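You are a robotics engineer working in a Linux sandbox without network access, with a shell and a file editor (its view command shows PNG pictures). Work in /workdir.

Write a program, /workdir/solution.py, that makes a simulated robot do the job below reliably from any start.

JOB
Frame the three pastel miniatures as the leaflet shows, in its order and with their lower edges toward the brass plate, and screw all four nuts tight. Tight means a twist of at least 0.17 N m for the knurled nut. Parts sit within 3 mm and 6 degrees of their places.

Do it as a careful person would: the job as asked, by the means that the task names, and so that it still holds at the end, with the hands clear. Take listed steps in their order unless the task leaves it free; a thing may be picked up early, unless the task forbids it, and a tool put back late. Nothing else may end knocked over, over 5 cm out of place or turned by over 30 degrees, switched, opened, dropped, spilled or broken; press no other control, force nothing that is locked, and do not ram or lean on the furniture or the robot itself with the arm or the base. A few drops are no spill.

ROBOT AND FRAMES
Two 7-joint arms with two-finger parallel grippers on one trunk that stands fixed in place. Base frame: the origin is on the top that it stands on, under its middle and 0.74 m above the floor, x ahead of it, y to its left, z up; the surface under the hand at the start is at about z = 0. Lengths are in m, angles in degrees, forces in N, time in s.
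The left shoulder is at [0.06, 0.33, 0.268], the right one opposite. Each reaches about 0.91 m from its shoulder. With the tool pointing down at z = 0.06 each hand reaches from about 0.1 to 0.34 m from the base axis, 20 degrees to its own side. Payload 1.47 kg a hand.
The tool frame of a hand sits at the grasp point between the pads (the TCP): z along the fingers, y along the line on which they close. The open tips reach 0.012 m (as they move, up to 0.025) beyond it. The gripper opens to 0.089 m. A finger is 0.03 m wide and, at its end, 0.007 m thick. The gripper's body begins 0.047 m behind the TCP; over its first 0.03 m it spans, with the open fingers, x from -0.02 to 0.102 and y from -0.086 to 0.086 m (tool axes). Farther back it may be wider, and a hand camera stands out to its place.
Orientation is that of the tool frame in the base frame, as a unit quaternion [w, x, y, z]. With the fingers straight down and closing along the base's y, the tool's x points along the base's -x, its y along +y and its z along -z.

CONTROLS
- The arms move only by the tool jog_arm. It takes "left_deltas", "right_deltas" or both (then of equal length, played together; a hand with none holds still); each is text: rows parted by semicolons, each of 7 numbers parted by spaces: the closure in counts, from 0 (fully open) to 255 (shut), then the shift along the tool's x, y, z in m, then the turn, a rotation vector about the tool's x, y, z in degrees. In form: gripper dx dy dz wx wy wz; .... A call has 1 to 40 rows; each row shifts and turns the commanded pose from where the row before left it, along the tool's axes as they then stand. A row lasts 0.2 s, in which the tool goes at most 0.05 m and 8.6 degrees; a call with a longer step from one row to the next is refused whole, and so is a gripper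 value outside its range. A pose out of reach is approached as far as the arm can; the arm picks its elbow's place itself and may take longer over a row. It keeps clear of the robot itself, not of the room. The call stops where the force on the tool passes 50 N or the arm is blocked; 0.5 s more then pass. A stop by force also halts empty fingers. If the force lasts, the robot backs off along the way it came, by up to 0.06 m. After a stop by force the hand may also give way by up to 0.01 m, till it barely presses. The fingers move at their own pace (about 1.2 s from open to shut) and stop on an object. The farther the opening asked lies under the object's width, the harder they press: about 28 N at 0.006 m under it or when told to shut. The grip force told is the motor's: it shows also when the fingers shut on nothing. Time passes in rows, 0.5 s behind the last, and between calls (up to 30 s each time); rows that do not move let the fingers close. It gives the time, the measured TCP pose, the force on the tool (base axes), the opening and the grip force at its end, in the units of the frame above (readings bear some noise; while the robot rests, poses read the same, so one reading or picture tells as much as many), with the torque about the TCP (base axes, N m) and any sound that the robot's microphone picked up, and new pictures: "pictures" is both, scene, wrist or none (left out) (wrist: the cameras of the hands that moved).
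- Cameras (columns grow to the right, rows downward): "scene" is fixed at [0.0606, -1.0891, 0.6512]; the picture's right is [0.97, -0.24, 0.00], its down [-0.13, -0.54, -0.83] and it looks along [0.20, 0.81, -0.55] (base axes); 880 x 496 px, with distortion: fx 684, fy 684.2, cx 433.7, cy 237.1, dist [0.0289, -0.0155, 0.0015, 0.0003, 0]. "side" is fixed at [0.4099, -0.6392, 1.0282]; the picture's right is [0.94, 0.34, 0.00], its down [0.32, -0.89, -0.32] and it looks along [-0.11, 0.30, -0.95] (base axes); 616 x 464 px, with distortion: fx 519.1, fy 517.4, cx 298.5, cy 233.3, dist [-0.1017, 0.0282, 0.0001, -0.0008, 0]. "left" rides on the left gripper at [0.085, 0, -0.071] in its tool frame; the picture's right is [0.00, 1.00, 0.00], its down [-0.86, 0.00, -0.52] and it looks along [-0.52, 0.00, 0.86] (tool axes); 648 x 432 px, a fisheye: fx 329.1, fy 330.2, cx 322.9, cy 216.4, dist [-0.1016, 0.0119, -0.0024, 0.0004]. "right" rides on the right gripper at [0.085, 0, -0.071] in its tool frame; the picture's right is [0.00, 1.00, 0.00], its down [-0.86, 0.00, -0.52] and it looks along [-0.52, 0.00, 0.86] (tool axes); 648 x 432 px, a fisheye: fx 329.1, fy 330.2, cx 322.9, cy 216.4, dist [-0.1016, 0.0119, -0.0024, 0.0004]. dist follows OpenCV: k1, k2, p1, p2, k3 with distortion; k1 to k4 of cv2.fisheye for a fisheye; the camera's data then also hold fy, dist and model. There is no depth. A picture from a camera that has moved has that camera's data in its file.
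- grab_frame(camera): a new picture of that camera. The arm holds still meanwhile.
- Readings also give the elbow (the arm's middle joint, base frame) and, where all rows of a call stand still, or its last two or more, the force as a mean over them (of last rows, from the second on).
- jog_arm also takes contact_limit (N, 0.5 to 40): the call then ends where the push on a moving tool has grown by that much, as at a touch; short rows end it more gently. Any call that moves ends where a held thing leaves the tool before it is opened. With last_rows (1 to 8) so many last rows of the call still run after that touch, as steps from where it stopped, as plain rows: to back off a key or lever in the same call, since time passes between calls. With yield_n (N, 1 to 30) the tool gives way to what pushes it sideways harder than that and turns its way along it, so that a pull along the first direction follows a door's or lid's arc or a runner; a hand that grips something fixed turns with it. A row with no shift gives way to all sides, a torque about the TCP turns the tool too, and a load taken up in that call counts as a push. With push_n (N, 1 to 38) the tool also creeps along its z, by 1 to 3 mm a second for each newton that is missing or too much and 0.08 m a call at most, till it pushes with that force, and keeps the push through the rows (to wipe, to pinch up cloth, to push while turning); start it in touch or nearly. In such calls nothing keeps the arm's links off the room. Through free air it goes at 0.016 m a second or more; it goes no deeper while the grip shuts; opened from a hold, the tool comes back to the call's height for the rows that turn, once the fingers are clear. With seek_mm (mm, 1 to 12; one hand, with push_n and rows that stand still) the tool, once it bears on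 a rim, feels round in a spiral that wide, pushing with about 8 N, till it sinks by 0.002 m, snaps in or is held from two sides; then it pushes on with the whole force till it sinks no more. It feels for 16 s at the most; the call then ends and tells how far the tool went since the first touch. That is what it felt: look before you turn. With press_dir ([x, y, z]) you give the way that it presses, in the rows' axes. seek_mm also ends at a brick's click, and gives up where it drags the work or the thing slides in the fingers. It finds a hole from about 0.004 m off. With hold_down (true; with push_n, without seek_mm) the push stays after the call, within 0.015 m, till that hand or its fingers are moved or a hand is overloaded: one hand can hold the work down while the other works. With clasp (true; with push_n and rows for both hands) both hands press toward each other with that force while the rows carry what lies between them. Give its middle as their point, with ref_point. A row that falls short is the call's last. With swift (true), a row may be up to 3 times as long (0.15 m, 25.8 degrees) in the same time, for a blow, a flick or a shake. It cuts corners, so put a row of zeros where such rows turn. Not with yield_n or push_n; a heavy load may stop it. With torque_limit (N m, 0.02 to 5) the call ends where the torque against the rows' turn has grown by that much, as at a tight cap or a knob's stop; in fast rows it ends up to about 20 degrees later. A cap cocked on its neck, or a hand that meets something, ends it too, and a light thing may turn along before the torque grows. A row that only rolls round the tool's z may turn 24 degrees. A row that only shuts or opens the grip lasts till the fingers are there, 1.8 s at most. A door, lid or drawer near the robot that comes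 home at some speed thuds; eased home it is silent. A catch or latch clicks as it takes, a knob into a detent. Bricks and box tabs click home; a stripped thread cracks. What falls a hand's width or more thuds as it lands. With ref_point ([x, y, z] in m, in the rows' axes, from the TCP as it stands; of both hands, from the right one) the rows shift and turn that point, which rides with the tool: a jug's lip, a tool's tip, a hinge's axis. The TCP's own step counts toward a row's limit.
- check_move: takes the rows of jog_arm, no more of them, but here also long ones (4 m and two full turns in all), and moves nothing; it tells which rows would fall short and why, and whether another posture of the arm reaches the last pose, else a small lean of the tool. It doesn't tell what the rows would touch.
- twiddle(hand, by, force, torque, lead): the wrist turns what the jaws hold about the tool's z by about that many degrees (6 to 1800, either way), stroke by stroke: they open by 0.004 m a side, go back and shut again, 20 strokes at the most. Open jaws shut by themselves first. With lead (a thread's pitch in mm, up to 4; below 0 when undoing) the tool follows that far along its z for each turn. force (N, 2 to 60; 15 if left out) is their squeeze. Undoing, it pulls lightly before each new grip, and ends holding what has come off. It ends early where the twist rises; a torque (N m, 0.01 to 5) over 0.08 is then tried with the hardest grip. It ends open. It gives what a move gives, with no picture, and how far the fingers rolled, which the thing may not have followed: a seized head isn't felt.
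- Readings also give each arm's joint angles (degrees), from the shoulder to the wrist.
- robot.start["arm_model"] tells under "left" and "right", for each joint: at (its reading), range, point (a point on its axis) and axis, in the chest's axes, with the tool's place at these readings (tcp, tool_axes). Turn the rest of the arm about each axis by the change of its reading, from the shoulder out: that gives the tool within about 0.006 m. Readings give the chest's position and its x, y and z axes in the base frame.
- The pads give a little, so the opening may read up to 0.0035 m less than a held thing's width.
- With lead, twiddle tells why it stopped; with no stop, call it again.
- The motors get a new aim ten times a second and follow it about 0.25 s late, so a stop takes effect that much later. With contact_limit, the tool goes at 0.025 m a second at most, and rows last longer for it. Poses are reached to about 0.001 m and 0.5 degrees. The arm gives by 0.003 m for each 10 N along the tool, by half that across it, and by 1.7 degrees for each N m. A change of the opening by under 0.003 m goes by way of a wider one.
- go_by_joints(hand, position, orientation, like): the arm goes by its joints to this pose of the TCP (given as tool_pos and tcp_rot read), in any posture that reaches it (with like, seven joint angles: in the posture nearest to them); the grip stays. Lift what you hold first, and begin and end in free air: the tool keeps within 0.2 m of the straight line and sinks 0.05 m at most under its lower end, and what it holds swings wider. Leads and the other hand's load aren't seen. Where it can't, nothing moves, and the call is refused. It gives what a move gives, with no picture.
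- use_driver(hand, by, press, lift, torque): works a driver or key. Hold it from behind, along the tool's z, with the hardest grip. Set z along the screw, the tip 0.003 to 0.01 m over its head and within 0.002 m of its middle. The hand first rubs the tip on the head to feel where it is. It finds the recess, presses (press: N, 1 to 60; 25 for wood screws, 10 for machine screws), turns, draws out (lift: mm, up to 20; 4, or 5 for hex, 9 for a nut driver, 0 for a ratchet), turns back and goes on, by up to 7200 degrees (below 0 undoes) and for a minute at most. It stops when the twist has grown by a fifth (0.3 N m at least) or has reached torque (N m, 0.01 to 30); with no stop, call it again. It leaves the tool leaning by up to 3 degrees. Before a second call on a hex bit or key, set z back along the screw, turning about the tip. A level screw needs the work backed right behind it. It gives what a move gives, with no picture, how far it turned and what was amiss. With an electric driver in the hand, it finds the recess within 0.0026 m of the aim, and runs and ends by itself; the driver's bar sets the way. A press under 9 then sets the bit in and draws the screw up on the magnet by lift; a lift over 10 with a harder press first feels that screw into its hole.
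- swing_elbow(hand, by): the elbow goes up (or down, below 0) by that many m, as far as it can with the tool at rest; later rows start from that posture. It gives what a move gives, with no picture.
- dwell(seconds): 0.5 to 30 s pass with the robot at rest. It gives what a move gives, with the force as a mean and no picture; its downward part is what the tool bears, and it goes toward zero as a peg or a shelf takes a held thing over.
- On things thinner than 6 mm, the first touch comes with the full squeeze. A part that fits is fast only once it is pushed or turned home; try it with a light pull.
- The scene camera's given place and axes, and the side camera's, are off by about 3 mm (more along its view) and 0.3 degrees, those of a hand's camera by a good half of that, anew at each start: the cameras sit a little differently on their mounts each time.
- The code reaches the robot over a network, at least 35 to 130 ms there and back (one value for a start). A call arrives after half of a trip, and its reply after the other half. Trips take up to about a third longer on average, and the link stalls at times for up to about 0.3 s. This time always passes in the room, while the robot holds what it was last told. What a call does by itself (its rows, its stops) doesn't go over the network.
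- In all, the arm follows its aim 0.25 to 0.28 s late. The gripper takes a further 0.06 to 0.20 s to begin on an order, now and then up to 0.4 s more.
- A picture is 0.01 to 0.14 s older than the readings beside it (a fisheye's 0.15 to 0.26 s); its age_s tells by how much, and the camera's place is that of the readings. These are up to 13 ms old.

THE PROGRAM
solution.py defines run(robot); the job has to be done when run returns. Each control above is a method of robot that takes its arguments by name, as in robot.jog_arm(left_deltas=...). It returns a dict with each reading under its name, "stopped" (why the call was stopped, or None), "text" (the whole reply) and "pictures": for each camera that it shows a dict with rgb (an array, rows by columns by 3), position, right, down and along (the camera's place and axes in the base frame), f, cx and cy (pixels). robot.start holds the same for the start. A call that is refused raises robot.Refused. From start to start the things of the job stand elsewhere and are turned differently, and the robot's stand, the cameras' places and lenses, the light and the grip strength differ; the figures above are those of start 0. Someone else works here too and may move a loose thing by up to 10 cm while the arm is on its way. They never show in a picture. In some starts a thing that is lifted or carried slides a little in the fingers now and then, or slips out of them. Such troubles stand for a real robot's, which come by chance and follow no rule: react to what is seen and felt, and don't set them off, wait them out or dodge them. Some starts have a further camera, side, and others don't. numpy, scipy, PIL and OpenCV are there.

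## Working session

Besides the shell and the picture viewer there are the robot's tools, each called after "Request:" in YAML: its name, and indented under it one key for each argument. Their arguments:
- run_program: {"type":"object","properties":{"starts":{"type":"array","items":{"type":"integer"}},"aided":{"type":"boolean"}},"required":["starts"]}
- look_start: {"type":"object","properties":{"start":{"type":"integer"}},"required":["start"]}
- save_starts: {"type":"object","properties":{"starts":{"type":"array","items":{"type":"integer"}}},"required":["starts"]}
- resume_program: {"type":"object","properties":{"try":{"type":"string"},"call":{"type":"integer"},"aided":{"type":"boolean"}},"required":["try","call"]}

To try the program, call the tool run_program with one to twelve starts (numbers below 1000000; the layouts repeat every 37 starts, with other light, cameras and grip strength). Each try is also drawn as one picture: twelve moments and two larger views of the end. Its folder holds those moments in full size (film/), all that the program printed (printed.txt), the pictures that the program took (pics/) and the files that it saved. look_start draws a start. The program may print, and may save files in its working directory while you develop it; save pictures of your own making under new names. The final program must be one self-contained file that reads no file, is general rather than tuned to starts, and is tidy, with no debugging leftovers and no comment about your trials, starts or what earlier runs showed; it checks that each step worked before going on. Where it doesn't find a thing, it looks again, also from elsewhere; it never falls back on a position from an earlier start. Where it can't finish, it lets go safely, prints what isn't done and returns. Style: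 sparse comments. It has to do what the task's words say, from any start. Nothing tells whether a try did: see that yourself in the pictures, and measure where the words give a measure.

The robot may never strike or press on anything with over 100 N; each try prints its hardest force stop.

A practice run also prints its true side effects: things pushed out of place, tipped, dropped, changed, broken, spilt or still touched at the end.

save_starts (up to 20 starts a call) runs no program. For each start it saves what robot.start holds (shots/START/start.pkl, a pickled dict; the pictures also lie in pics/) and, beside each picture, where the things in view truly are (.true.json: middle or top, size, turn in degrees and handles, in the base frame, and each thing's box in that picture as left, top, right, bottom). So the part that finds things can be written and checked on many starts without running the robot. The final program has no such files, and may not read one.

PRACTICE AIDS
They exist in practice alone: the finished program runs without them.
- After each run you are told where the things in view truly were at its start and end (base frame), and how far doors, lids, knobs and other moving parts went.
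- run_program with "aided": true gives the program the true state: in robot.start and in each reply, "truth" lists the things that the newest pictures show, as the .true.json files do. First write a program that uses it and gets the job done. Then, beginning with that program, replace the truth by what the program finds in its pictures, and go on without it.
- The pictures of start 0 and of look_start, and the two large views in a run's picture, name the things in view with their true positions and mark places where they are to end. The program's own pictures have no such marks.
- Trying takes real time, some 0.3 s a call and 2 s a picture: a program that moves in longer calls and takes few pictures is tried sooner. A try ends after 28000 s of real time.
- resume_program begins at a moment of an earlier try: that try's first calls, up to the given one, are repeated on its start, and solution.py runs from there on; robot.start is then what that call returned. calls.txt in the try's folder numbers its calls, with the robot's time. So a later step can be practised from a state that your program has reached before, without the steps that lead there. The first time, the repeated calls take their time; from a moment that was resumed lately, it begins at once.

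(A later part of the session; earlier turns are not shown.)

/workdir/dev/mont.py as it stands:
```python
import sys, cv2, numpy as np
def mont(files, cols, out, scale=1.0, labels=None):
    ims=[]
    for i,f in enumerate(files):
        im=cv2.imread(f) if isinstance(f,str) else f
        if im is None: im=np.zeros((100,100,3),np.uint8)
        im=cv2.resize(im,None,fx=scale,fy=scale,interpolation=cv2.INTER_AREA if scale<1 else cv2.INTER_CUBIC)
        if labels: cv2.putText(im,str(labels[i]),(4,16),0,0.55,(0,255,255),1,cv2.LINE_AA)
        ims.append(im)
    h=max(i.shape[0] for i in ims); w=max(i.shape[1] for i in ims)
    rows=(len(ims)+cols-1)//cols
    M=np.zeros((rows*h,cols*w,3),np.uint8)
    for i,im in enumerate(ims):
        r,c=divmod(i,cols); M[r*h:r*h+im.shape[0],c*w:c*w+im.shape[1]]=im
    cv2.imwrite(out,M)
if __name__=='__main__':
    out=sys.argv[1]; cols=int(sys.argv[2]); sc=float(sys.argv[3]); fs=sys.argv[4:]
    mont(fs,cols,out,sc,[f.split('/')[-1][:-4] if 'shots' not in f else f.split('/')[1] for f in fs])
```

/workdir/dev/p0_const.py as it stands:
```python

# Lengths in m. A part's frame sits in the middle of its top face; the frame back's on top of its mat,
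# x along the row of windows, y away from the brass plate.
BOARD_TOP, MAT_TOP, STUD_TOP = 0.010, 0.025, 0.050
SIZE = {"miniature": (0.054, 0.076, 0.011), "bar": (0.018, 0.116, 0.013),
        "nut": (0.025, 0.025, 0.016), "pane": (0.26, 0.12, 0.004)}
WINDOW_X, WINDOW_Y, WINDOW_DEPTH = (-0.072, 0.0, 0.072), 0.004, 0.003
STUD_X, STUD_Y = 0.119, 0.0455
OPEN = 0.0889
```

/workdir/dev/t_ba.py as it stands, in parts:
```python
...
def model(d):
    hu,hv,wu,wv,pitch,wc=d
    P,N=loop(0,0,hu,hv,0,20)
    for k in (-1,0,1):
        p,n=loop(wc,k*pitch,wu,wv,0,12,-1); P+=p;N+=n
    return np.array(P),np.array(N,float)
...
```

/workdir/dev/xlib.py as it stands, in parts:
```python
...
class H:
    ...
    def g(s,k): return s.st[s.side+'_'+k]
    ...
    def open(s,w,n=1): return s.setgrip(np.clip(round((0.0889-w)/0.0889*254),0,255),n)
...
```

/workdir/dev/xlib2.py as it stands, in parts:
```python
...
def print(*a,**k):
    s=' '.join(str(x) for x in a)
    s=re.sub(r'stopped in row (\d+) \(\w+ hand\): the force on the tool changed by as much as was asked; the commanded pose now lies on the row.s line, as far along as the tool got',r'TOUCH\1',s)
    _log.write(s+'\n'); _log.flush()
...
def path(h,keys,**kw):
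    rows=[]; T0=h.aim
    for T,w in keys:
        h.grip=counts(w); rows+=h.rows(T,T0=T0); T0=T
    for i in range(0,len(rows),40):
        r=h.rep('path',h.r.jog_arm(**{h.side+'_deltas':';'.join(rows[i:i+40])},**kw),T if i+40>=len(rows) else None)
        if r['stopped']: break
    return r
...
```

```bash
cd /workdir/dev; mkdir -p old; cp p0_const.py p1_geom.py p2_kin.py p3_cam.py xlib*.py e[2-5].py old/; 
cat > p0_head.py <<'E'
"""Frames three miniatures: sets them into their windows, adds the spacer bars and the pane, tightens the nuts."""
import itertools

import cv2
import numpy as np
from scipy.spatial.transform import Rotation

X, Y, Z = np.eye(3)

# Lengths in m, angles in degrees. A part's origin is the middle of its top face, with x across it and y
# toward its upper edge. The frame's origin is on its mat: x along the windows, y away from the brass plate.
SIZE = {"miniature": (0.054, 0.076, 0.011), "bar": (0.018, 0.116, 0.013),
        "nut": (0.025, 0.025, 0.016), "pane": (0.26, 0.12, 0.004), "frame": (0.26, 0.12, 0.015)}
ORDER = ("sunset", "birch", "moonlight")
BOARD_TOP, MAT_TOP, REST_TOP, STUD_TOP = 0.010, 0.025, 0.038, 0.050
WINDOW_X, WINDOW_Y, WINDOW_HALF, WINDOW_DEPTH = (-0.072, 0.0, 0.072), 0.004, (0.029, 0.040), 0.003
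STUDS = np.array([[-0.119, -0.0455], [0.119, 0.0455], [0.119, -0.0455], [-0.119, 0.0455]])
BOARD_MIDDLE, BOARD_HALF = np.array([0, -0.055]), np.array([0.38, 0.15])
PANE_STAND = (-0.275, -0.055)
OPEN = 0.0889


class Trouble(Exception):
    """A step did not go as planned; whoever catches it looks again."""
E
cat > p1_geom.py <<'E'


# ---------------------------------------------------------------- geometry

def unit(v):
    v = np.asarray(v, float)
    return v / np.maximum(np.linalg.norm(v, axis=-1, keepdims=True), 1e-12)


def rot(axis, degrees):
    return cv2.Rodrigues(unit(axis) * np.radians(degrees))[0]


def rotvec(R):
    return Rotation.from_matrix(R).as_rotvec()


def from_axes(x, y, z):
    return Rotation.from_matrix(np.c_[x, y, z]).as_matrix()


def pose(p=(0, 0, 0), R=None):
    T = np.eye(4)
    T[:3, 3] = p
    if R is not None:
        T[:3, :3] = R
    return T


def inv(T):
    return pose(-T[:3, :3].T @ T[:3, 3], T[:3, :3].T)


def apply(T, points):
    return np.asarray(points, float) @ T[:3, :3].T + T[:3, 3]


def twist(x):
    return pose(x[:3], cv2.Rodrigues(np.array(x[3:6], float))[0])


def shifted(T, d):
    return pose(d) @ T


def raised(T, height):
    return shifted(T, height * Z)


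def turned_about(point, axis, degrees):
    return pose(point, rot(axis, degrees)) @ pose(-np.asarray(point, float))


def heading(v):
    return np.degrees(np.arctan2(v[1], v[0]))


def wrapped(degrees):
    return (degrees + 180) % 360 - 180


def tilt_of(T):
    return np.degrees(np.arccos(np.clip(T[2, 2], -1, 1)))


def level(T, z):
    return pose([T[0, 3], T[1, 3], z], rot(Z, heading(T[:3, 0])))


def gap(A, B):
    return np.linalg.norm(A[:3, 3] - B[:3, 3]), np.degrees(np.linalg.norm(rotvec(A[:3, :3].T @ B[:3, :3])))


def between(A, B, share):
    turn = rotvec(A[:3, :3].T @ B[:3, :3])
    return pose(A[:3, 3] + share * (B[:3, 3] - A[:3, 3]), A[:3, :3] @ cv2.Rodrigues(share * turn)[0])


def downward(yaw):
    """Tool pointing down with its camera toward the given heading."""
    return rot(Z, yaw) @ np.diag([1.0, -1.0, -1.0])


def sheet(T, half_x, half_y, step):
    """Grid of points on the xy plane of T: the first index runs along x, the second along y."""
    x, y = (np.arange(-round(h / step), round(h / step) + 1) * step for h in (half_x, half_y))
    return apply(T, np.stack(np.broadcast_arrays(x[:, None], y[None, :], 0.0), -1))


def capsule(a, b, radius, n):
    """Balls, as rows of x, y, z, radius, from a to b."""
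    return np.c_[np.linspace(a, b, n), np.full(n, radius)]


def placed(T, balls):
    return np.c_[apply(T, balls[:, :3]), balls[:, 3]]


def box(T, size):
    """A box that hangs from the top face at T."""
    half = np.array(size) / 2
    return inv(T @ pose([0, 0, -half[2]])), half


def block(T, low, high):
    low, high = np.array(low, float), np.array(high, float)
    return inv(T @ pose((low + high) / 2)), (high - low) / 2


def in_boxes(points, boxes):
    """The points in each box's own axes, and the boxes' half sizes."""
    back, half = (np.array(column) for column in zip(*boxes))
    return points @ back[:, :3, :3].transpose(0, 2, 1) + back[:, None, :3, 3], half[:, None]


def room_to_boxes(balls, boxes):
    local, half = in_boxes(balls[:, :3], boxes)
    d = np.abs(local) - half
    return (np.linalg.norm(np.maximum(d, 0), axis=2) + np.minimum(d.max(2), 0) - balls[:, 3]).min()


def room_to_balls(a, b):
    squares = (a[:, :3] ** 2).sum(1)[:, None] + (b[:, :3] ** 2).sum(1) - 2 * a[:, :3] @ b[:, :3].T
    return (np.sqrt(np.maximum(squares, 0)) - a[:, None, 3] - b[:, 3]).min()


def behind(eye, points, boxes):
    local, half = in_boxes(np.vstack([eye, points]), boxes)
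    way = local[:, 1:] - local[:, :1] + 1e-12
    ends = np.stack([(-half - local[:, :1]) / way, (half - local[:, :1]) / way])
    enter, leave = ends.min(0).max(2), ends.max(0).min(2)
    return ((enter < leave) & (enter < 0.995) & (leave > 0)).any(0)
E
cat > p2_kin.py <<'E'


# ---------------------------------------------------------------- the robot's shape

class Chain:
    def __init__(self, model, chest):
        self.at = np.radians(model["at"])
        self.low, self.high = (np.radians(model["range"]) + [0.07, -0.07]).T
        self.points = apply(chest, model["point"])
        self.axes = unit(np.array(model["axis"]) @ chest[:3, :3].T)
        self.tool = chest @ pose(model["tcp"], from_axes(*model["tool_axes"]))
        self.cross = np.array([np.cross(np.eye(3), a) for a in self.axes])
        self.square = self.cross @ self.cross
        self.shoulder = self.points[0]
        self.mirror = np.sign(self.axes[0][2])

    def forward(self, q):
        d = (q - self.at)[:, None, None]
        steps = np.tile(np.eye(4), (7, 1, 1))
        steps[:, :3, :3] += np.sin(d) * self.cross + (1 - np.cos(d)) * self.square
        steps[:, :3, 3] = self.points - np.einsum("nij,nj->ni", steps[:, :3, :3], self.points)
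        for i in range(1, 7):
            steps[i] = steps[i - 1] @ steps[i]
        points = np.einsum("nij,nj->ni", steps[:, :3, :3], self.points) + steps[:, :3, 3]
        return steps[6] @ self.tool, points, np.einsum("nij,nj->ni", steps[:, :3, :3], self.axes)

    def solve(self, T, seed):
        q, best = np.clip(seed, self.low, self.high), []
        for _ in range(40):
            now, points, axes = self.forward(q)
            e = np.r_[T[:3, 3] - now[:3, 3], 0.3 * cv2.Rodrigues(T[:3, :3] @ now[:3, :3].T)[0].ravel()]
            best.append(np.linalg.norm(e))
            if best[-1] < 3e-4:
                return q
            if len(best) > 6 and best[-1] > 0.85 * best[-6]:
                break
            J = np.vstack([np.cross(axes, now[:3, 3] - points).T, 0.3 * axes.T])
            for _ in range(2):
                step = J.T @ np.linalg.solve(J @ J.T + (1e-5 + 0.02 * best[-1]) * np.eye(6), e)
                stuck = (q + step < self.low) | (q + step > self.high)
                if not stuck.any():
                    break
                J = J * np.where(stuck, 0.05, 1)
            q = np.clip(q + step / max(1, np.abs(step).max() / 0.5), self.low, self.high)
        return None

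    def seeds(self, T):
        """Joint angles to start a search from, the plain elbow-up posture first."""
        wrist = T[:3, 3] - 0.27 * T[:3, 2] - self.shoulder
        if not 0.17 < np.linalg.norm(wrist) < 0.76:
            return
        ahead, span = heading(wrist), np.hypot(*wrist[:2])
        for elbow, forearm in ((0, 0), (0, 70), (0, -70), (60, 0), (-60, 0), (0, 130), (0, -130)):
            j1 = self.mirror * ahead - 0.5 * elbow
            bent = [j1, np.interp(span, [0.2, 0.45, 0.7], [-5, 15, 60]), elbow,
                    np.interp(span, [0.2, 0.5, 0.7], [170, 125, 70]), forearm, 40, 0]
            R = self.forward(np.radians(bent))[0][:3, :3].T @ T[:3, :3]
            bent[6] = self.mirror * np.degrees(np.arctan2(R[1, 0] - R[0, 1], R[0, 0] + R[1, 1]))
            yield np.radians(bent)

    def balls(self, q):
        """The links from the foot to the wrist."""
        T, p, a = self.forward(q)
        up, fore, side = unit(p[2] - p[1]), self.mirror * a[4], self.mirror * a
        wrist = p[6] - T[:3, 2] * (T[:3, 2] @ (p[6] - p[5]))
        bend = p[5] - 0.19 * fore
        ends = np.array([p[0] - 0.26 * Z, p[0], p[1], p[1] + 0.06 * side[1], p[1] + 0.06 * side[1] + 0.07 * up, p[2],
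                         p[3], p[3] - 0.07 * side[3], p[3] - 0.07 * side[3], bend, bend, p[5] - 0.045 * side[5],
                         p[5], wrist, wrist, T[:3, 3] - 0.16 * T[:3, 2]])
        link = LINKS[:, 0].astype(int)
        return T, np.c_[ends[2 * link] + LINKS[:, 1:2] * (ends[2 * link + 1] - ends[2 * link]), LINKS[:, 2]]


LINKS = np.array([(link, share, radius) for link, (radius, n) in enumerate(
    [(0.055, 7), (0.062, 2), (0.06, 5), (0.058, 2), (0.055, 4), (0.045, 6), (0.046, 3), (0.043, 3)])
    for share in np.linspace(0, 1, n)])
MAST = np.vstack([capsule([0, 0, 0.1], [-0.155, 0, 0.72], 0.022, 22), [[0.012, 0, 0.01, 0.052], [-0.1, 0, 0.9, 0.15]],
                  capsule([-0.09, 0, 0.09], [0.06, 0, 0.09], 0.035, 6)])
MOUNT = pose([0.085, 0, -0.071], from_axes([0, 1, 0], [-0.8564, 0, -0.5163], [-0.5163, 0, 0.8564]))


def linkage(opening):
    return np.arcsin((np.clip(opening, 0, OPEN) / 2 - 0.009) / 0.055)


def reach(opening):
    """How far the finger tips stand out beyond the TCP."""
    return 0.055 * np.cos(linkage(opening)) - 0.0298


def hand_balls(opening):
    """Fingers, gripper body and camera in the tool frame."""
    tip, pad, knee = reach(opening), opening / 2, linkage(opening) + 0.452
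    half = [capsule([-0.0115, pad + 0.0035, tip - back], [0.0115, pad + 0.0035, tip - back], 0.0035, 5)
            for back in (0.0035, 0.009, 0.015)]
    half += [capsule([-0.008, pad + 0.007, tip - back], [0.008, pad + 0.007, tip - back], 0.007, 3)
             for back in (0.024, 0.034)]
    half.append(capsule([-0.008, pad + 0.018, tip - 0.05], [0.008, pad + 0.018, tip - 0.05], 0.011, 2))
    y, z = 0.035 + 0.0503 * np.sin(knee), 0.0503 * np.cos(knee) - 0.0909
    half.append(capsule([-0.01, y, z], [0.01, y, z], 0.0065, 3))
    half.append(capsule([0, 0.016, -0.1], [0, 0.008, -0.15], 0.037, 3))
    half = np.vstack(half)
    return np.vstack([half, half * [1, -1, 1, 1], capsule([0.089, 0, -0.078], [0.045, 0, -0.14], 0.019, 4),
                      [[0.089, 0.008, -0.075, 0.019], [0.089, -0.008, -0.075, 0.019], [-0.05, 0, -0.15, 0.028]]])


def part_balls(kind):
    w, l, t = SIZE[kind]
    if kind == "nut":
        return np.array([[0.005 * np.cos(a), 0.005 * np.sin(a), -t / 2, t / 2] for a in np.arange(6) * np.pi / 3])
    x, y = (np.linspace(-1, 1, int(np.ceil(s / max(t, 0.02))) + 1) * (s - t) / 2 for s in (w, l))
    return np.array([[a, b, -t / 2, t / 2] for a in x for b in y])
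E
cat > p3_cam.py <<'E'


# ---------------------------------------------------------------- cameras

class View:
    def __init__(self, picture, T=None):
        self.rgb = np.ascontiguousarray(picture["rgb"][..., :3]).astype(np.float32)
        given = pose(picture["position"], from_axes(picture["right"], picture["down"], picture["along"]))
        self.T = given if T is None else T
        self.focal = np.array([picture["f"], picture.get("fy", picture["f"])])
        self.middle = np.array([picture["cx"], picture["cy"]])
        self.k = np.r_[picture.get("dist", []), np.zeros(5)]
        self.fisheye = picture.get("model") == "fisheye"
        self.usable = np.zeros(self.rgb.shape[:2], np.uint8)
        self.usable[3:-3, 3:-3] = 1
        if self.fisheye:
            rows, columns = np.indices(self.usable.shape)
            self.usable[np.hypot(columns - self.middle[0], rows - self.middle[1]) > 0.92 * self.focal[0]] = 0

    @property
    def eye(self):
        return self.T[:3, 3]

    def project(self, points):
        c, k = (np.asarray(points, float) - self.eye) @ self.T[:3, :3], self.k
        r = np.maximum(np.hypot(c[..., 0], c[..., 1]), 1e-9)
        angle = np.arctan2(r, c[..., 2])
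        if self.fisheye:
            t = np.minimum(angle, 1.4)
            flat = c[..., :2] * (t * np.polyval([k[3], k[2], k[1], k[0], 1], t * t) / r)[..., None]
        else:
            flat = c[..., :2] * (np.tan(np.minimum(angle, 0.9)) / r)[..., None]
            x, y = flat[..., 0], flat[..., 1]
            r2 = x * x + y * y
            flat = flat * np.polyval([k[4], k[1], k[0], 1], r2)[..., None] + np.stack(
                [2 * k[2] * x * y + k[3] * (r2 + 2 * x * x), k[2] * (r2 + 2 * y * y) + 2 * k[3] * x * y], -1)
        return flat * self.focal + self.middle

    def sample(self, pixels, image=None):
        image = self.rgb if image is None else image
        grid = pixels.reshape(len(pixels), -1, 2).astype(np.float32)
        out = cv2.remap(image, grid, None, cv2.INTER_LINEAR, borderMode=cv2.BORDER_CONSTANT)
        return out.reshape(pixels.shape[:-1] + image.shape[2:])

    def shows(self, pixels):
        return self.sample(pixels, self.usable) > 0

    def blank(self, balls):
        """Marks what these balls hide as unusable."""
        way = balls[:, :3] - self.eye
        distance = np.linalg.norm(way, axis=1)
        ahead = (way @ self.T[:3, 2] > 0.2 * distance) & (distance > 1.3 * balls[:, 3])
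        across = unit(np.cross(way, self.T[:3, 2] + 1e-3))
        turn = np.linspace(0, 2 * np.pi, 12, endpoint=False)[:, None, None]
        rim = np.cos(turn) * across + np.sin(turn) * np.cross(unit(way), across)
        rim = self.project(balls[:, :3] + rim * (1.05 * balls[:, 3:] + 0.0025))
        for i in np.flatnonzero(ahead):
            cv2.fillConvexPoly(self.usable, np.int32(np.round(rim[:, i])), 0)
        self.usable = cv2.morphologyEx(self.usable, cv2.MORPH_OPEN, np.ones((15, 15), np.uint8))
E
cat > /tmp/a.py <<'E'
import pickle,cv2,sys,json,os,time
sys.path.insert(0,'dev')
from mont import mont
exec(''.join(open('dev/'+f).read() for f in ('p0_head.py','p1_geom.py','p2_kin.py','p3_cam.py')))
L=pickle.load(open('runs/006_start32/log.pkl','rb'))+pickle.load(open('runs/004_start0/log.pkl','rb'))
ims=[]
for i in (4,6,14,20):
    l=L[i]; v=View(l['pic'],l['T']@MOUNT); t=time.time(); v.blank(placed(l['T'],hand_balls(l['opening']))); print(time.time()-t)
    im=v.rgb*1.5+20; im[v.usable==0]+=(60,0,0); ims.append(np.clip(im,0,255).astype(np.uint8)[...,::-1].copy())
mont(ims,2,'v/a.png')
d=pickle.load(open('shots/0/start.pkl','rb'))
np.set_printoptions(precision=1,suppress=True,linewidth=200)
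for h in('left','right'):
  c=Chain(d['arm_model'][h],pose(d['chest position'],np.array(d['chest axes']).T))
  for p,y in (([0.4,-0.2,0.05],30),([0.3,0.1,0.05],170),([0.3,-0.3,0.1],-90),([0.5,0.3,0.2],0)):
    T=pose(p,downward(y))
    for s in list(c.seeds(T))[:1]:
        t=time.time();q=c.solve(T,s); print(np.degrees(s),None if q is None else np.degrees(q),round(time.time()-t,4))
t=time.time(); c.balls(s); print(time.time()-t)
E
cd ..; python3 /tmp/a.py
```

```text
0.008699178695678711
0.003226757049560547
0.0031745433807373047
0.003186464309692383
[57.3 47.3  0.  89.3  0.  40.  87.3] [57.3 42.6 -0.  85.8 -0.  51.7 87.3] 0.0017
[  43.8    5.6    0.   150.1    0.    40.  -146.2] [  43.8   -4.6    0.   157.     0.    27.6 -146.2] 0.0014
[ 69.1  55.3   0.   77.1   0.   40.  -20.9] [ 69.2  48.8  -0.   66.3  -0.   64.9 -20.8] 0.002
[  3.9  14.3   0.  133.8   0.   40.    3.9] [  3.9  -3.6   0.  125.8  -0.   57.8   3.9] 0.0022
[ 20.9   8.1   0.  145.4   0.   40.   -9.1] [ 20.9   0.7   0.  150.7   0.   28.6  -9.1] 0.0016
[  60.8   22.6    0.   126.1    0.    40.  -109.2] [  60.8   20.1    0.   123.3    0.    36.6 -109.2] 0.0017
[  7.1  -1.7   0.  163.7   0.   40.   97.1] [  7.1 -36.    0.  171.4   0.   44.6  97.1] 0.0019
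0.0005047321319580078
```

View /workdir/v/a.png

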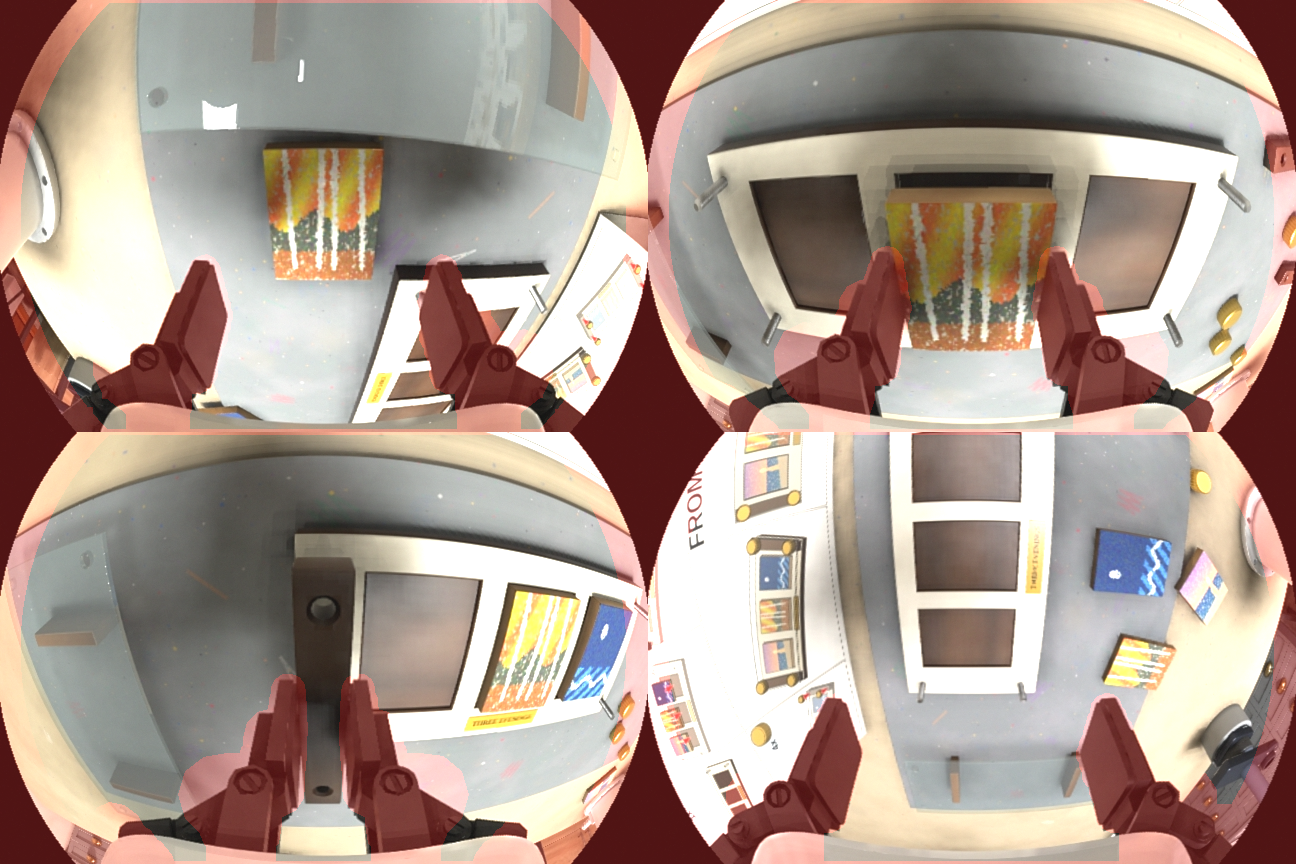

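```bash
cd /workdir/dev; 
python3 - <<'E'
s=open('p3_cam.py').read()
s=s.replace("""            self.usable[np.hypot(columns - self.middle[0], rows - self.middle[1]) > 0.92 * self.focal[0]] = 0
""","""            self.usable[np.hypot(columns - self.middle[0], rows - self.middle[1]) > 0.92 * self.focal[0]] = 0
            self.usable[rows > self.middle[1] + 0.51 * self.focal[1]] = 0
""")
open('p3_cam.py','w').write(s)
E
cat > p4_fit.py <<'E'


# ---------------------------------------------------------------- fitting outlines to pictures
# An outline maps the eye's place to points on a thing's visible edges, the edges' directions and the way out.

def rectangle(x, y, half_x, half_y, z=0.0, step=0.004):
    rows = []
    for out, along, a, b in ((X, Y, half_x, half_y), (Y, X, half_y, half_x)):
        for side in (1, -1):
            rows += [[[x, y, z] + side * a * out + s * along, along, side * out]
                     for s in np.linspace(0.003 - b, b - 0.003, int(2 * b / step))]
    return np.array(rows)


MAT_EDGES = np.vstack([rectangle(0, 0, *np.array(SIZE["frame"][:2]) / 2, step=0.005)]
                      + [rectangle(x, WINDOW_Y, *WINDOW_HALF, step=0.005) * [[1], [1], [-1]] for x in WINDOW_X])


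def mat_outline(eye):
    return MAT_EDGES


def brighter_inside(inside, outside):
    return np.maximum(inside.mean(-1) - outside.mean(-1), 0)


def find_edges(view, T, outline, contrast, radius, hiders):
    """For each visible outline point: its place, the pixel shift per m of its motion, the contrast across it."""
    edges = outline(apply(inv(T), view.eye))
    points, along, out = apply(T, edges[:, 0]), edges[:, 1] @ T[:3, :3].T, edges[:, 2] @ T[:3, :3].T
    pixels = view.project(points)
    slope = np.stack([view.project(points + 1e-4 * axis) - pixels for axis in np.eye(3)], -1) / 1e-4
    tangent = unit(np.einsum("nij,nj->ni", slope, along))
    normal = tangent[:, ::-1] * [-1, 1]
    normal *= np.where(np.einsum("ni,nij,nj->n", normal, slope, out) < 0, -1, 1)[:, None]
    seen = view.shows(pixels + 2 * normal) & view.shows(pixels - 2 * normal)
    if hiders:
        seen &= ~behind(view.eye, points, hiders)
    if not seen.any():
        return None
    points, pixels, tangent, normal = points[seen], pixels[seen], tangent[seen], normal[seen]
    offsets = np.arange(-radius - 1, radius + 1.1, 0.5)
    line = pixels[:, None] + offsets[:, None] * normal[:, None]
    profile = sum(view.sample(line + k * tangent[:, None]) for k in (-2, -1, 0, 1, 2)) / 5
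    strength = contrast(profile[:, :-4], profile[:, 4:]) * view.shows(line)[:, 2:-2]
    shade = cv2.blur(profile.mean(2), (13, 1), borderType=cv2.BORDER_REPLICATE)[:, 2:-2] + 12
    return points, np.einsum("ni,nij->nj", normal, slope[seen]), offsets[2:-2], strength, shade


def pick_edges(offsets, strength, shade, expected, spread, faint):
    """Offset of the most telling edge near where it is expected, and how far it can be trusted."""
    peak = np.zeros(strength.shape, bool)
    peak[:, 1:-1] = (strength[:, 1:-1] >= strength[:, :-2]) & (strength[:, 1:-1] > strength[:, 2:])
    clear = peak * np.minimum(strength / shade / faint, 2.5) ** 2
    at = (clear / (1 + ((offsets - expected[:, None]) / spread) ** 2)).argmax(1)
    rows = np.arange(len(at))
    near = np.abs(offsets - offsets[at, None]) < 1.6
    mass = np.maximum(strength - 0.6 * strength[rows, at, None], 0) * near + 1e-9
    return (mass * offsets).sum(1) / mass.sum(1), np.clip(clear[rows, at] - 0.25, 0, 1)


def motion_rows(points, slope, T):
    return np.c_[slope @ T[:3, :3], np.cross(points - T[:3, 3], slope) @ T[:3, :3]]


def settle_edges(J, found, doubt, prior, radius, faint):
    """Least-squares step that lays the outline on the edges found; also the share of it that then lies on one."""
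    offsets, strength, shade = found
    step = np.zeros(J.shape[1])
    for spread in np.geomspace(radius, max(0.6, radius / 5), 5):
        offset, trust = pick_edges(offsets, strength, shade, J @ step, spread, faint)
        weight = trust / (1 + ((offset - J @ step) / spread) ** 2) ** 2 / (1 + spread) ** 2
        step = np.linalg.solve(J.T @ (weight[:, None] * J) + np.diag(doubt ** -2.0),
                               J.T @ (weight * offset) + prior / doubt ** 2)
    return step, trust * (np.abs(offset - J @ step) < 1.0)


def fit(views, T, outline, contrast, doubt, radii=(10, 5, 3), hiders=(), faint=0.1):
    """Moves T onto the thing; doubt is how far it may be off along and about its own axes (m, degrees)."""
    doubt = np.maximum(np.r_[doubt[:3], np.radians(doubt[3:])], 1e-7)
    start, hits = T, np.zeros(1)
    for radius in radii:
        found = [f for f in (find_edges(view, T, outline, contrast, radius, hiders) for view in views) if f]
        if sum(len(f[0]) for f in found) < 12:
            return T, 0.0
        points, slope, strength, shade = (np.concatenate([f[i] for f in found]) for i in (0, 1, 3, 4))
        back = inv(T) @ start
        step, hits = settle_edges(motion_rows(points, slope, T), (found[0][2], strength, shade), doubt,
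                                  np.r_[back[:3, 3], rotvec(back[:3, :3])], radius, faint)
        T = T @ twist(step)
    return T, hits.mean()


def fit_frame(views, T, hiders=(), radii=(10, 5, 3)):
    return fit(views, T, mat_outline, brighter_inside, [0.01, 0.01, 0, 0, 0, 5], radii, hiders, 0.2)


def fit_mount(views, frame, mount):
    """Finds the frame, and where the camera sits on its hand, from views all round the frame."""
    doubt = np.r_[0.02, 0.02, [1e-7] * 3, 0.2, [0.002] * 3, [0.005] * 3]
    hits = np.zeros(1)
    for radius in (10, 6, 3, 3):
        rows, parts = [], []
        for view in views:
            view.T = view.tool @ mount
            found = find_edges(view, frame, mat_outline, brighter_inside, radius, ())
            if found:
                rows.append(np.c_[motion_rows(*found[:2], frame), -motion_rows(*found[:2], view.T)])
                parts.append(found)
        if not parts:
            break
        back = inv(mount) @ MOUNT
        step, hits = settle_edges(np.vstack(rows), (parts[0][2], *(np.vstack([f[i] for f in parts]) for i in (3, 4))),
                                  doubt, np.r_[np.zeros(6), back[:3, 3], rotvec(back[:3, :3])], radius, 0.2)
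        frame, mount = frame @ twist(step[:6]), mount @ twist(step[6:])
    return frame, mount, hits.mean()


# ---------------------------------------------------------------- spotting things

def stamp(half, yaw, step):
    """A thing's own x and y at each cell of a square patch in which it lies turned by yaw."""
    cells = sheet(pose(R=rot(Z, -yaw)), half, half, step)
    return cells[..., 0], cells[..., 1]


def correlate(image, kernel):
    return cv2.filter2D(image, -1, kernel.astype(np.float32), borderType=cv2.BORDER_CONSTANT)


def spot_frame(view):
    """Best match for the white mat with its dark windows and brass plate: pose and likeness."""
    step = 0.005
    ground = sheet(pose([0.5, 0, MAT_TOP]), 0.55, 0.75, step)
    pixels = view.project(ground)
    shown = view.shows(pixels).astype(np.float32)
    image = view.sample(pixels).min(2) / 255 * shown
    best = 0.0, None
    for yaw in range(0, 360, 6):
        x, y = stamp(0.16, yaw, step)
        area = (np.abs(x) < 0.142) & (np.abs(y) < 0.072)
        pattern = np.where((np.abs(x) < 0.13) & (np.abs(y) < 0.06), 1.0, 0.4)
        pattern[(np.abs(np.abs(np.abs(x) - 0.036) - 0.036) < WINDOW_HALF[0])
                & (np.abs(y - WINDOW_Y) < WINDOW_HALF[1])] = 0.2
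        pattern[(np.abs(x) < 0.03) & (np.abs(y + 0.049) < 0.0065)] = 0.2
        pattern = (pattern - pattern[area].mean()) / pattern[area].std() * area
        count = np.maximum(correlate(shown, area), 1)
        mean = correlate(image, area) / count
        spread = np.sqrt(np.maximum(correlate(image * image, area) / count - mean * mean, 0) + 0.003)
        likeness = (correlate(image, pattern) - mean * correlate(shown, pattern)) / spread / area.sum()
        at = np.unravel_index(likeness.argmax(), likeness.shape)
        if likeness[at] > best[0]:
            best = likeness[at], pose(ground[at], rot(Z, yaw))
    return best
E
cat > /tmp/a.py <<'E'
import pickle,cv2,sys,json,os,time
exec(''.join(open('dev/'+f).read() for f in ('p0_head.py','p1_geom.py','p2_kin.py','p3_cam.py','p4_fit.py')))
np.set_printoptions(precision=2,suppress=True,linewidth=200)
TR=pickle.load(open('dev/truth.pkl','rb'))
L=pickle.load(open('runs/004_start0/log.pkl','rb'))[:10]
V=[]
for l in L:
    v=View(l['pic'],l['T']@MOUNT); v.tool=l['T']; v.blank(placed(l['T'],hand_balls(l['opening']))); V.append(v)
for sub in (range(10),range(0,10,2),range(1,10,2)):
    t=time.time(); F,M,h=fit_mount([V[i] for i in sub],pose([0.43,-0.246,MAT_TOP],rot(Z,-92)),MOUNT); E=inv(MOUNT)@M
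    print(F[:3,3]*1000,heading(F[:3,0]),E[:3,3]*1000,np.degrees(rotvec(E[:3,:3])),h,time.time()-t)
for s in range(40):
    d=pickle.load(open(f'shots/{s}/start.pkl','rb'))
    t=[t for t in TR[s%37] if 'back' in t['name']][0]; F=pose([*t['centre'][:2],MAT_TOP],rot(Z,t['yaw']))
    o=[]
    for c,p in d['pictures'].items():
        v=View(p)
        if c in('left','right'):
            w,x,y,z=d[c+'_tcp_rot']; T=pose(d[c+'_tool_pos'],Rotation.from_quat([x,y,z,w]).as_matrix()); v.blank(placed(T,hand_balls(0.089)))
        k,G=spot_frame(v)
        if G is None: continue
        G,h=fit_frame([v],G,radii=(6,3)); g=gap(G,F)
        o.append('%s %.2f %.2f %s'%(c[:2],k,h,'%.0f/%.1f'%(g[0]*1000,g[1]) if g[0]<0.02 else 'X'))
    print(s,' | '.join(o))
E
cd ..; time python3 /tmp/a.py
```

```text
[ 427.88 -249.94   25.  ] -89.95698297535127 [-0.3   0.4  -2.11] [-0.19  0.15 -0.04] 0.9000678 0.33844661712646484
[ 427.88 -249.86   25.  ] -89.86607071773106 [ 0.07  0.84 -1.74] [-0.1   0.08 -0.15] 0.9559865 0.1504509449005127
[ 427.87 -249.66   25.  ] -90.22137868675081 [ 0.44  0.14 -2.15] [-0.25  0.    0.18] 0.90878356 0.18561410903930664
0 sc 0.85 1.00 5/0.1 | ri 0.75 0.98 11/0.1 | le 0.83 1.00 2/0.0 | si 0.85 1.00 1/0.0
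1 sc 0.85 1.00 7/0.2 | ri 0.81 0.99 1/0.2 | le 0.83 0.99 1/0.1 | si 0.78 0.97 4/0.2
2 sc 0.87 1.00 1/0.1 | ri 0.73 0.96 14/0.4 | le 0.88 0.99 1/0.2 | si 0.86 1.00 5/0.2
3 sc 0.83 1.00 7/0.4 | ri 0.87 0.87 4/0.1 | le 0.85 1.00 2/0.0 | si 0.87 1.00 4/0.2
4 sc 0.80 1.00 4/0.0 | ri 0.83 0.97 1/0.1 | le 0.51 1.00 3/0.2 | si 0.80 0.98 4/0.2
5 sc 0.76 1.00 2/0.0 | ri 0.64 0.82 7/0.0 | le 0.70 1.00 4/0.1 | si 0.79 1.00 4/0.2
6 sc 0.83 1.00 9/0.1 | ri 0.83 0.97 5/0.2 | le 0.84 0.99 1/0.1 | si 0.77 1.00 3/0.1
7 sc 0.85 0.99 6/0.5 | ri 0.89 0.62 6/0.0 | le 0.83 1.00 2/0.1 | si 0.61 0.86 2/0.1
8 sc 0.85 1.00 5/0.1 | ri 0.74 0.99 1/0.2 | le 0.89 1.00 3/0.1 | si 0.84 1.00 9/0.1
9 sc 0.84 0.98 7/0.0 | ri 0.77 0.98 5/0.1 | le 0.88 0.53 0/0.1 | si 0.87 1.00 5/0.1
10 sc 0.82 1.00 11/0.1 | ri 0.80 0.97 9/0.0 | le 0.89 1.00 1/0.0 | si 0.84 1.00 4/0.0
11 sc 0.77 1.00 3/0.1 | ri 0.79 0.99 4/0.0 | le 0.79 0.99 3/0.2 | si 0.35 0.18 X
12 sc 0.75 0.99 7/0.2 | ri 0.68 0.86 6/0.0 | le 0.80 0.83 2/0.0 | si 0.74 1.00 4/0.1
13 sc 0.87 1.00 4/0.1 | ri 0.72 0.98 4/0.1 | le 0.89 0.99 1/0.4 | si 0.87 1.00 0/0.1
14 sc 0.84 1.00 2/0.1 | ri 0.81 0.98 5/0.3 | le 0.82 1.00 4/0.2 | si 0.89 0.99 5/0.1
15 sc 0.87 1.00 10/0.1 | ri 0.88 0.98 4/0.0 | le 0.87 1.00 1/0.1 | si 0.84 1.00 1/0.1
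16 sc 0.86 1.00 4/0.3 | ri 0.65 0.98 4/0.2 | le 0.88 1.00 5/0.1 | si 0.76 0.99 3/0.0
17 sc 0.81 1.00 2/0.2 | ri 0.75 0.98 15/0.2 | le 0.88 0.99 1/0.0 | si 0.86 1.00 2/0.0
18 sc 0.84 0.99 5/0.5 | ri 0.74 1.00 5/0.1 | le 0.84 1.00 2/0.0 | si 0.83 1.00 6/0.1
19 sc 0.78 0.90 8/0.3 | ri 0.75 0.98 3/0.4 | le 0.81 0.99 2/0.0 | si 0.76 1.00 5/0.1
20 sc 0.87 0.99 4/0.1 | ri 0.76 0.95 10/0.2 | le 0.86 0.88 1/0.1 | si 0.84 1.00 2/0.1
21 sc 0.86 1.00 5/0.0 | ri 0.84 0.97 7/0.3 | le 0.90 1.00 4/0.1 | si 0.91 1.00 2/0.1
22 sc 0.79 0.90 19/0.3 | ri 0.77 1.00 6/0.1 | le 0.72 1.00 3/0.0 | si 0.85 1.00 2/0.1
23 sc 0.78 0.95 7/0.1 | ri 0.76 0.98 6/0.1 | le 0.74 1.00 1/0.2 | si 0.76 1.00 6/0.0
24 sc 0.47 0.61 5/0.0 | ri 0.83 0.96 3/0.2 | le 0.84 0.99 4/0.0 | si 0.82 0.99 2/0.1
25 sc 0.81 0.98 3/0.1 | ri 0.78 0.99 8/0.2 | le 0.86 0.92 1/0.0 | si 0.83 1.00 5/0.2
26 sc 0.77 1.00 5/0.1 | ri 0.71 0.99 6/0.2 | le 0.66 0.91 3/0.2 | si 0.77 1.00 0/0.1
27 sc 0.78 0.99 12/0.0 | ri 0.77 0.99 2/0.1 | le 0.79 1.00 2/0.1 | si 0.36 0.32 X
28 sc 0.78 1.00 7/0.1 | ri 0.72 0.97 4/0.1 | le 0.70 0.99 4/0.1 | si 0.82 1.00 2/0.1
29 sc 0.84 1.00 3/0.1 | ri 0.71 0.97 3/0.3 | le 0.86 1.00 3/0.2 | si 0.83 0.99 3/0.1
30 sc 0.87 0.90 9/0.4 | ri 0.72 0.93 11/0.0 | le 0.88 1.00 1/0.1 | si 0.87 1.00 7/0.0
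31 sc 0.67 0.86 7/0.3 | ri 0.69 0.99 3/0.0 | le 0.75 1.00 2/0.0 | si 0.78 1.00 2/0.1
32 sc 0.84 0.92 10/0.1 | ri 0.83 0.99 4/0.1 | le 0.82 0.99 2/0.2 | si 0.82 1.00 8/0.1
33 sc 0.63 0.79 2/0.0 | ri 0.86 0.99 3/0.0 | le 0.81 0.55 2/0.1 | si 0.82 0.99 5/0.1
34 sc 0.82 0.99 4/0.0 | ri 0.82 1.00 6/0.0 | le 0.87 0.99 3/0.1 | si 0.82 1.00 5/0.1
35 sc 0.68 0.74 9/0.2 | ri 0.65 0.91 7/0.1 | le 0.85 1.00 3/0.1 | si 0.87 1.00 2/0.0
36 sc 0.78 0.99 8/0.3 | ri 0.89 0.99 4/0.2 | le 0.89 0.99 0/0.1 | si 0.46 0.66 2/0.1
37 sc 0.89 0.99 11/0.2 | ri 0.73 1.00 4/0.3 | le 0.88 0.96 1/0.1 | si 0.89 1.00 5/0.1
38 sc 0.83 1.00 9/0.1 | ri 0.78 0.78 6/0.2 | le 0.84 0.51 1/0.2 | si 0.54 0.68 6/0.1
39 sc 0.83 1.00 3/0.3 | ri 0.74 0.98 4/0.2 | le 0.87 1.00 1/0.0 | si 0.83 0.99 3/0.0
real	7m39.808s
user	7m38.084s
sys	0m0.991s
```

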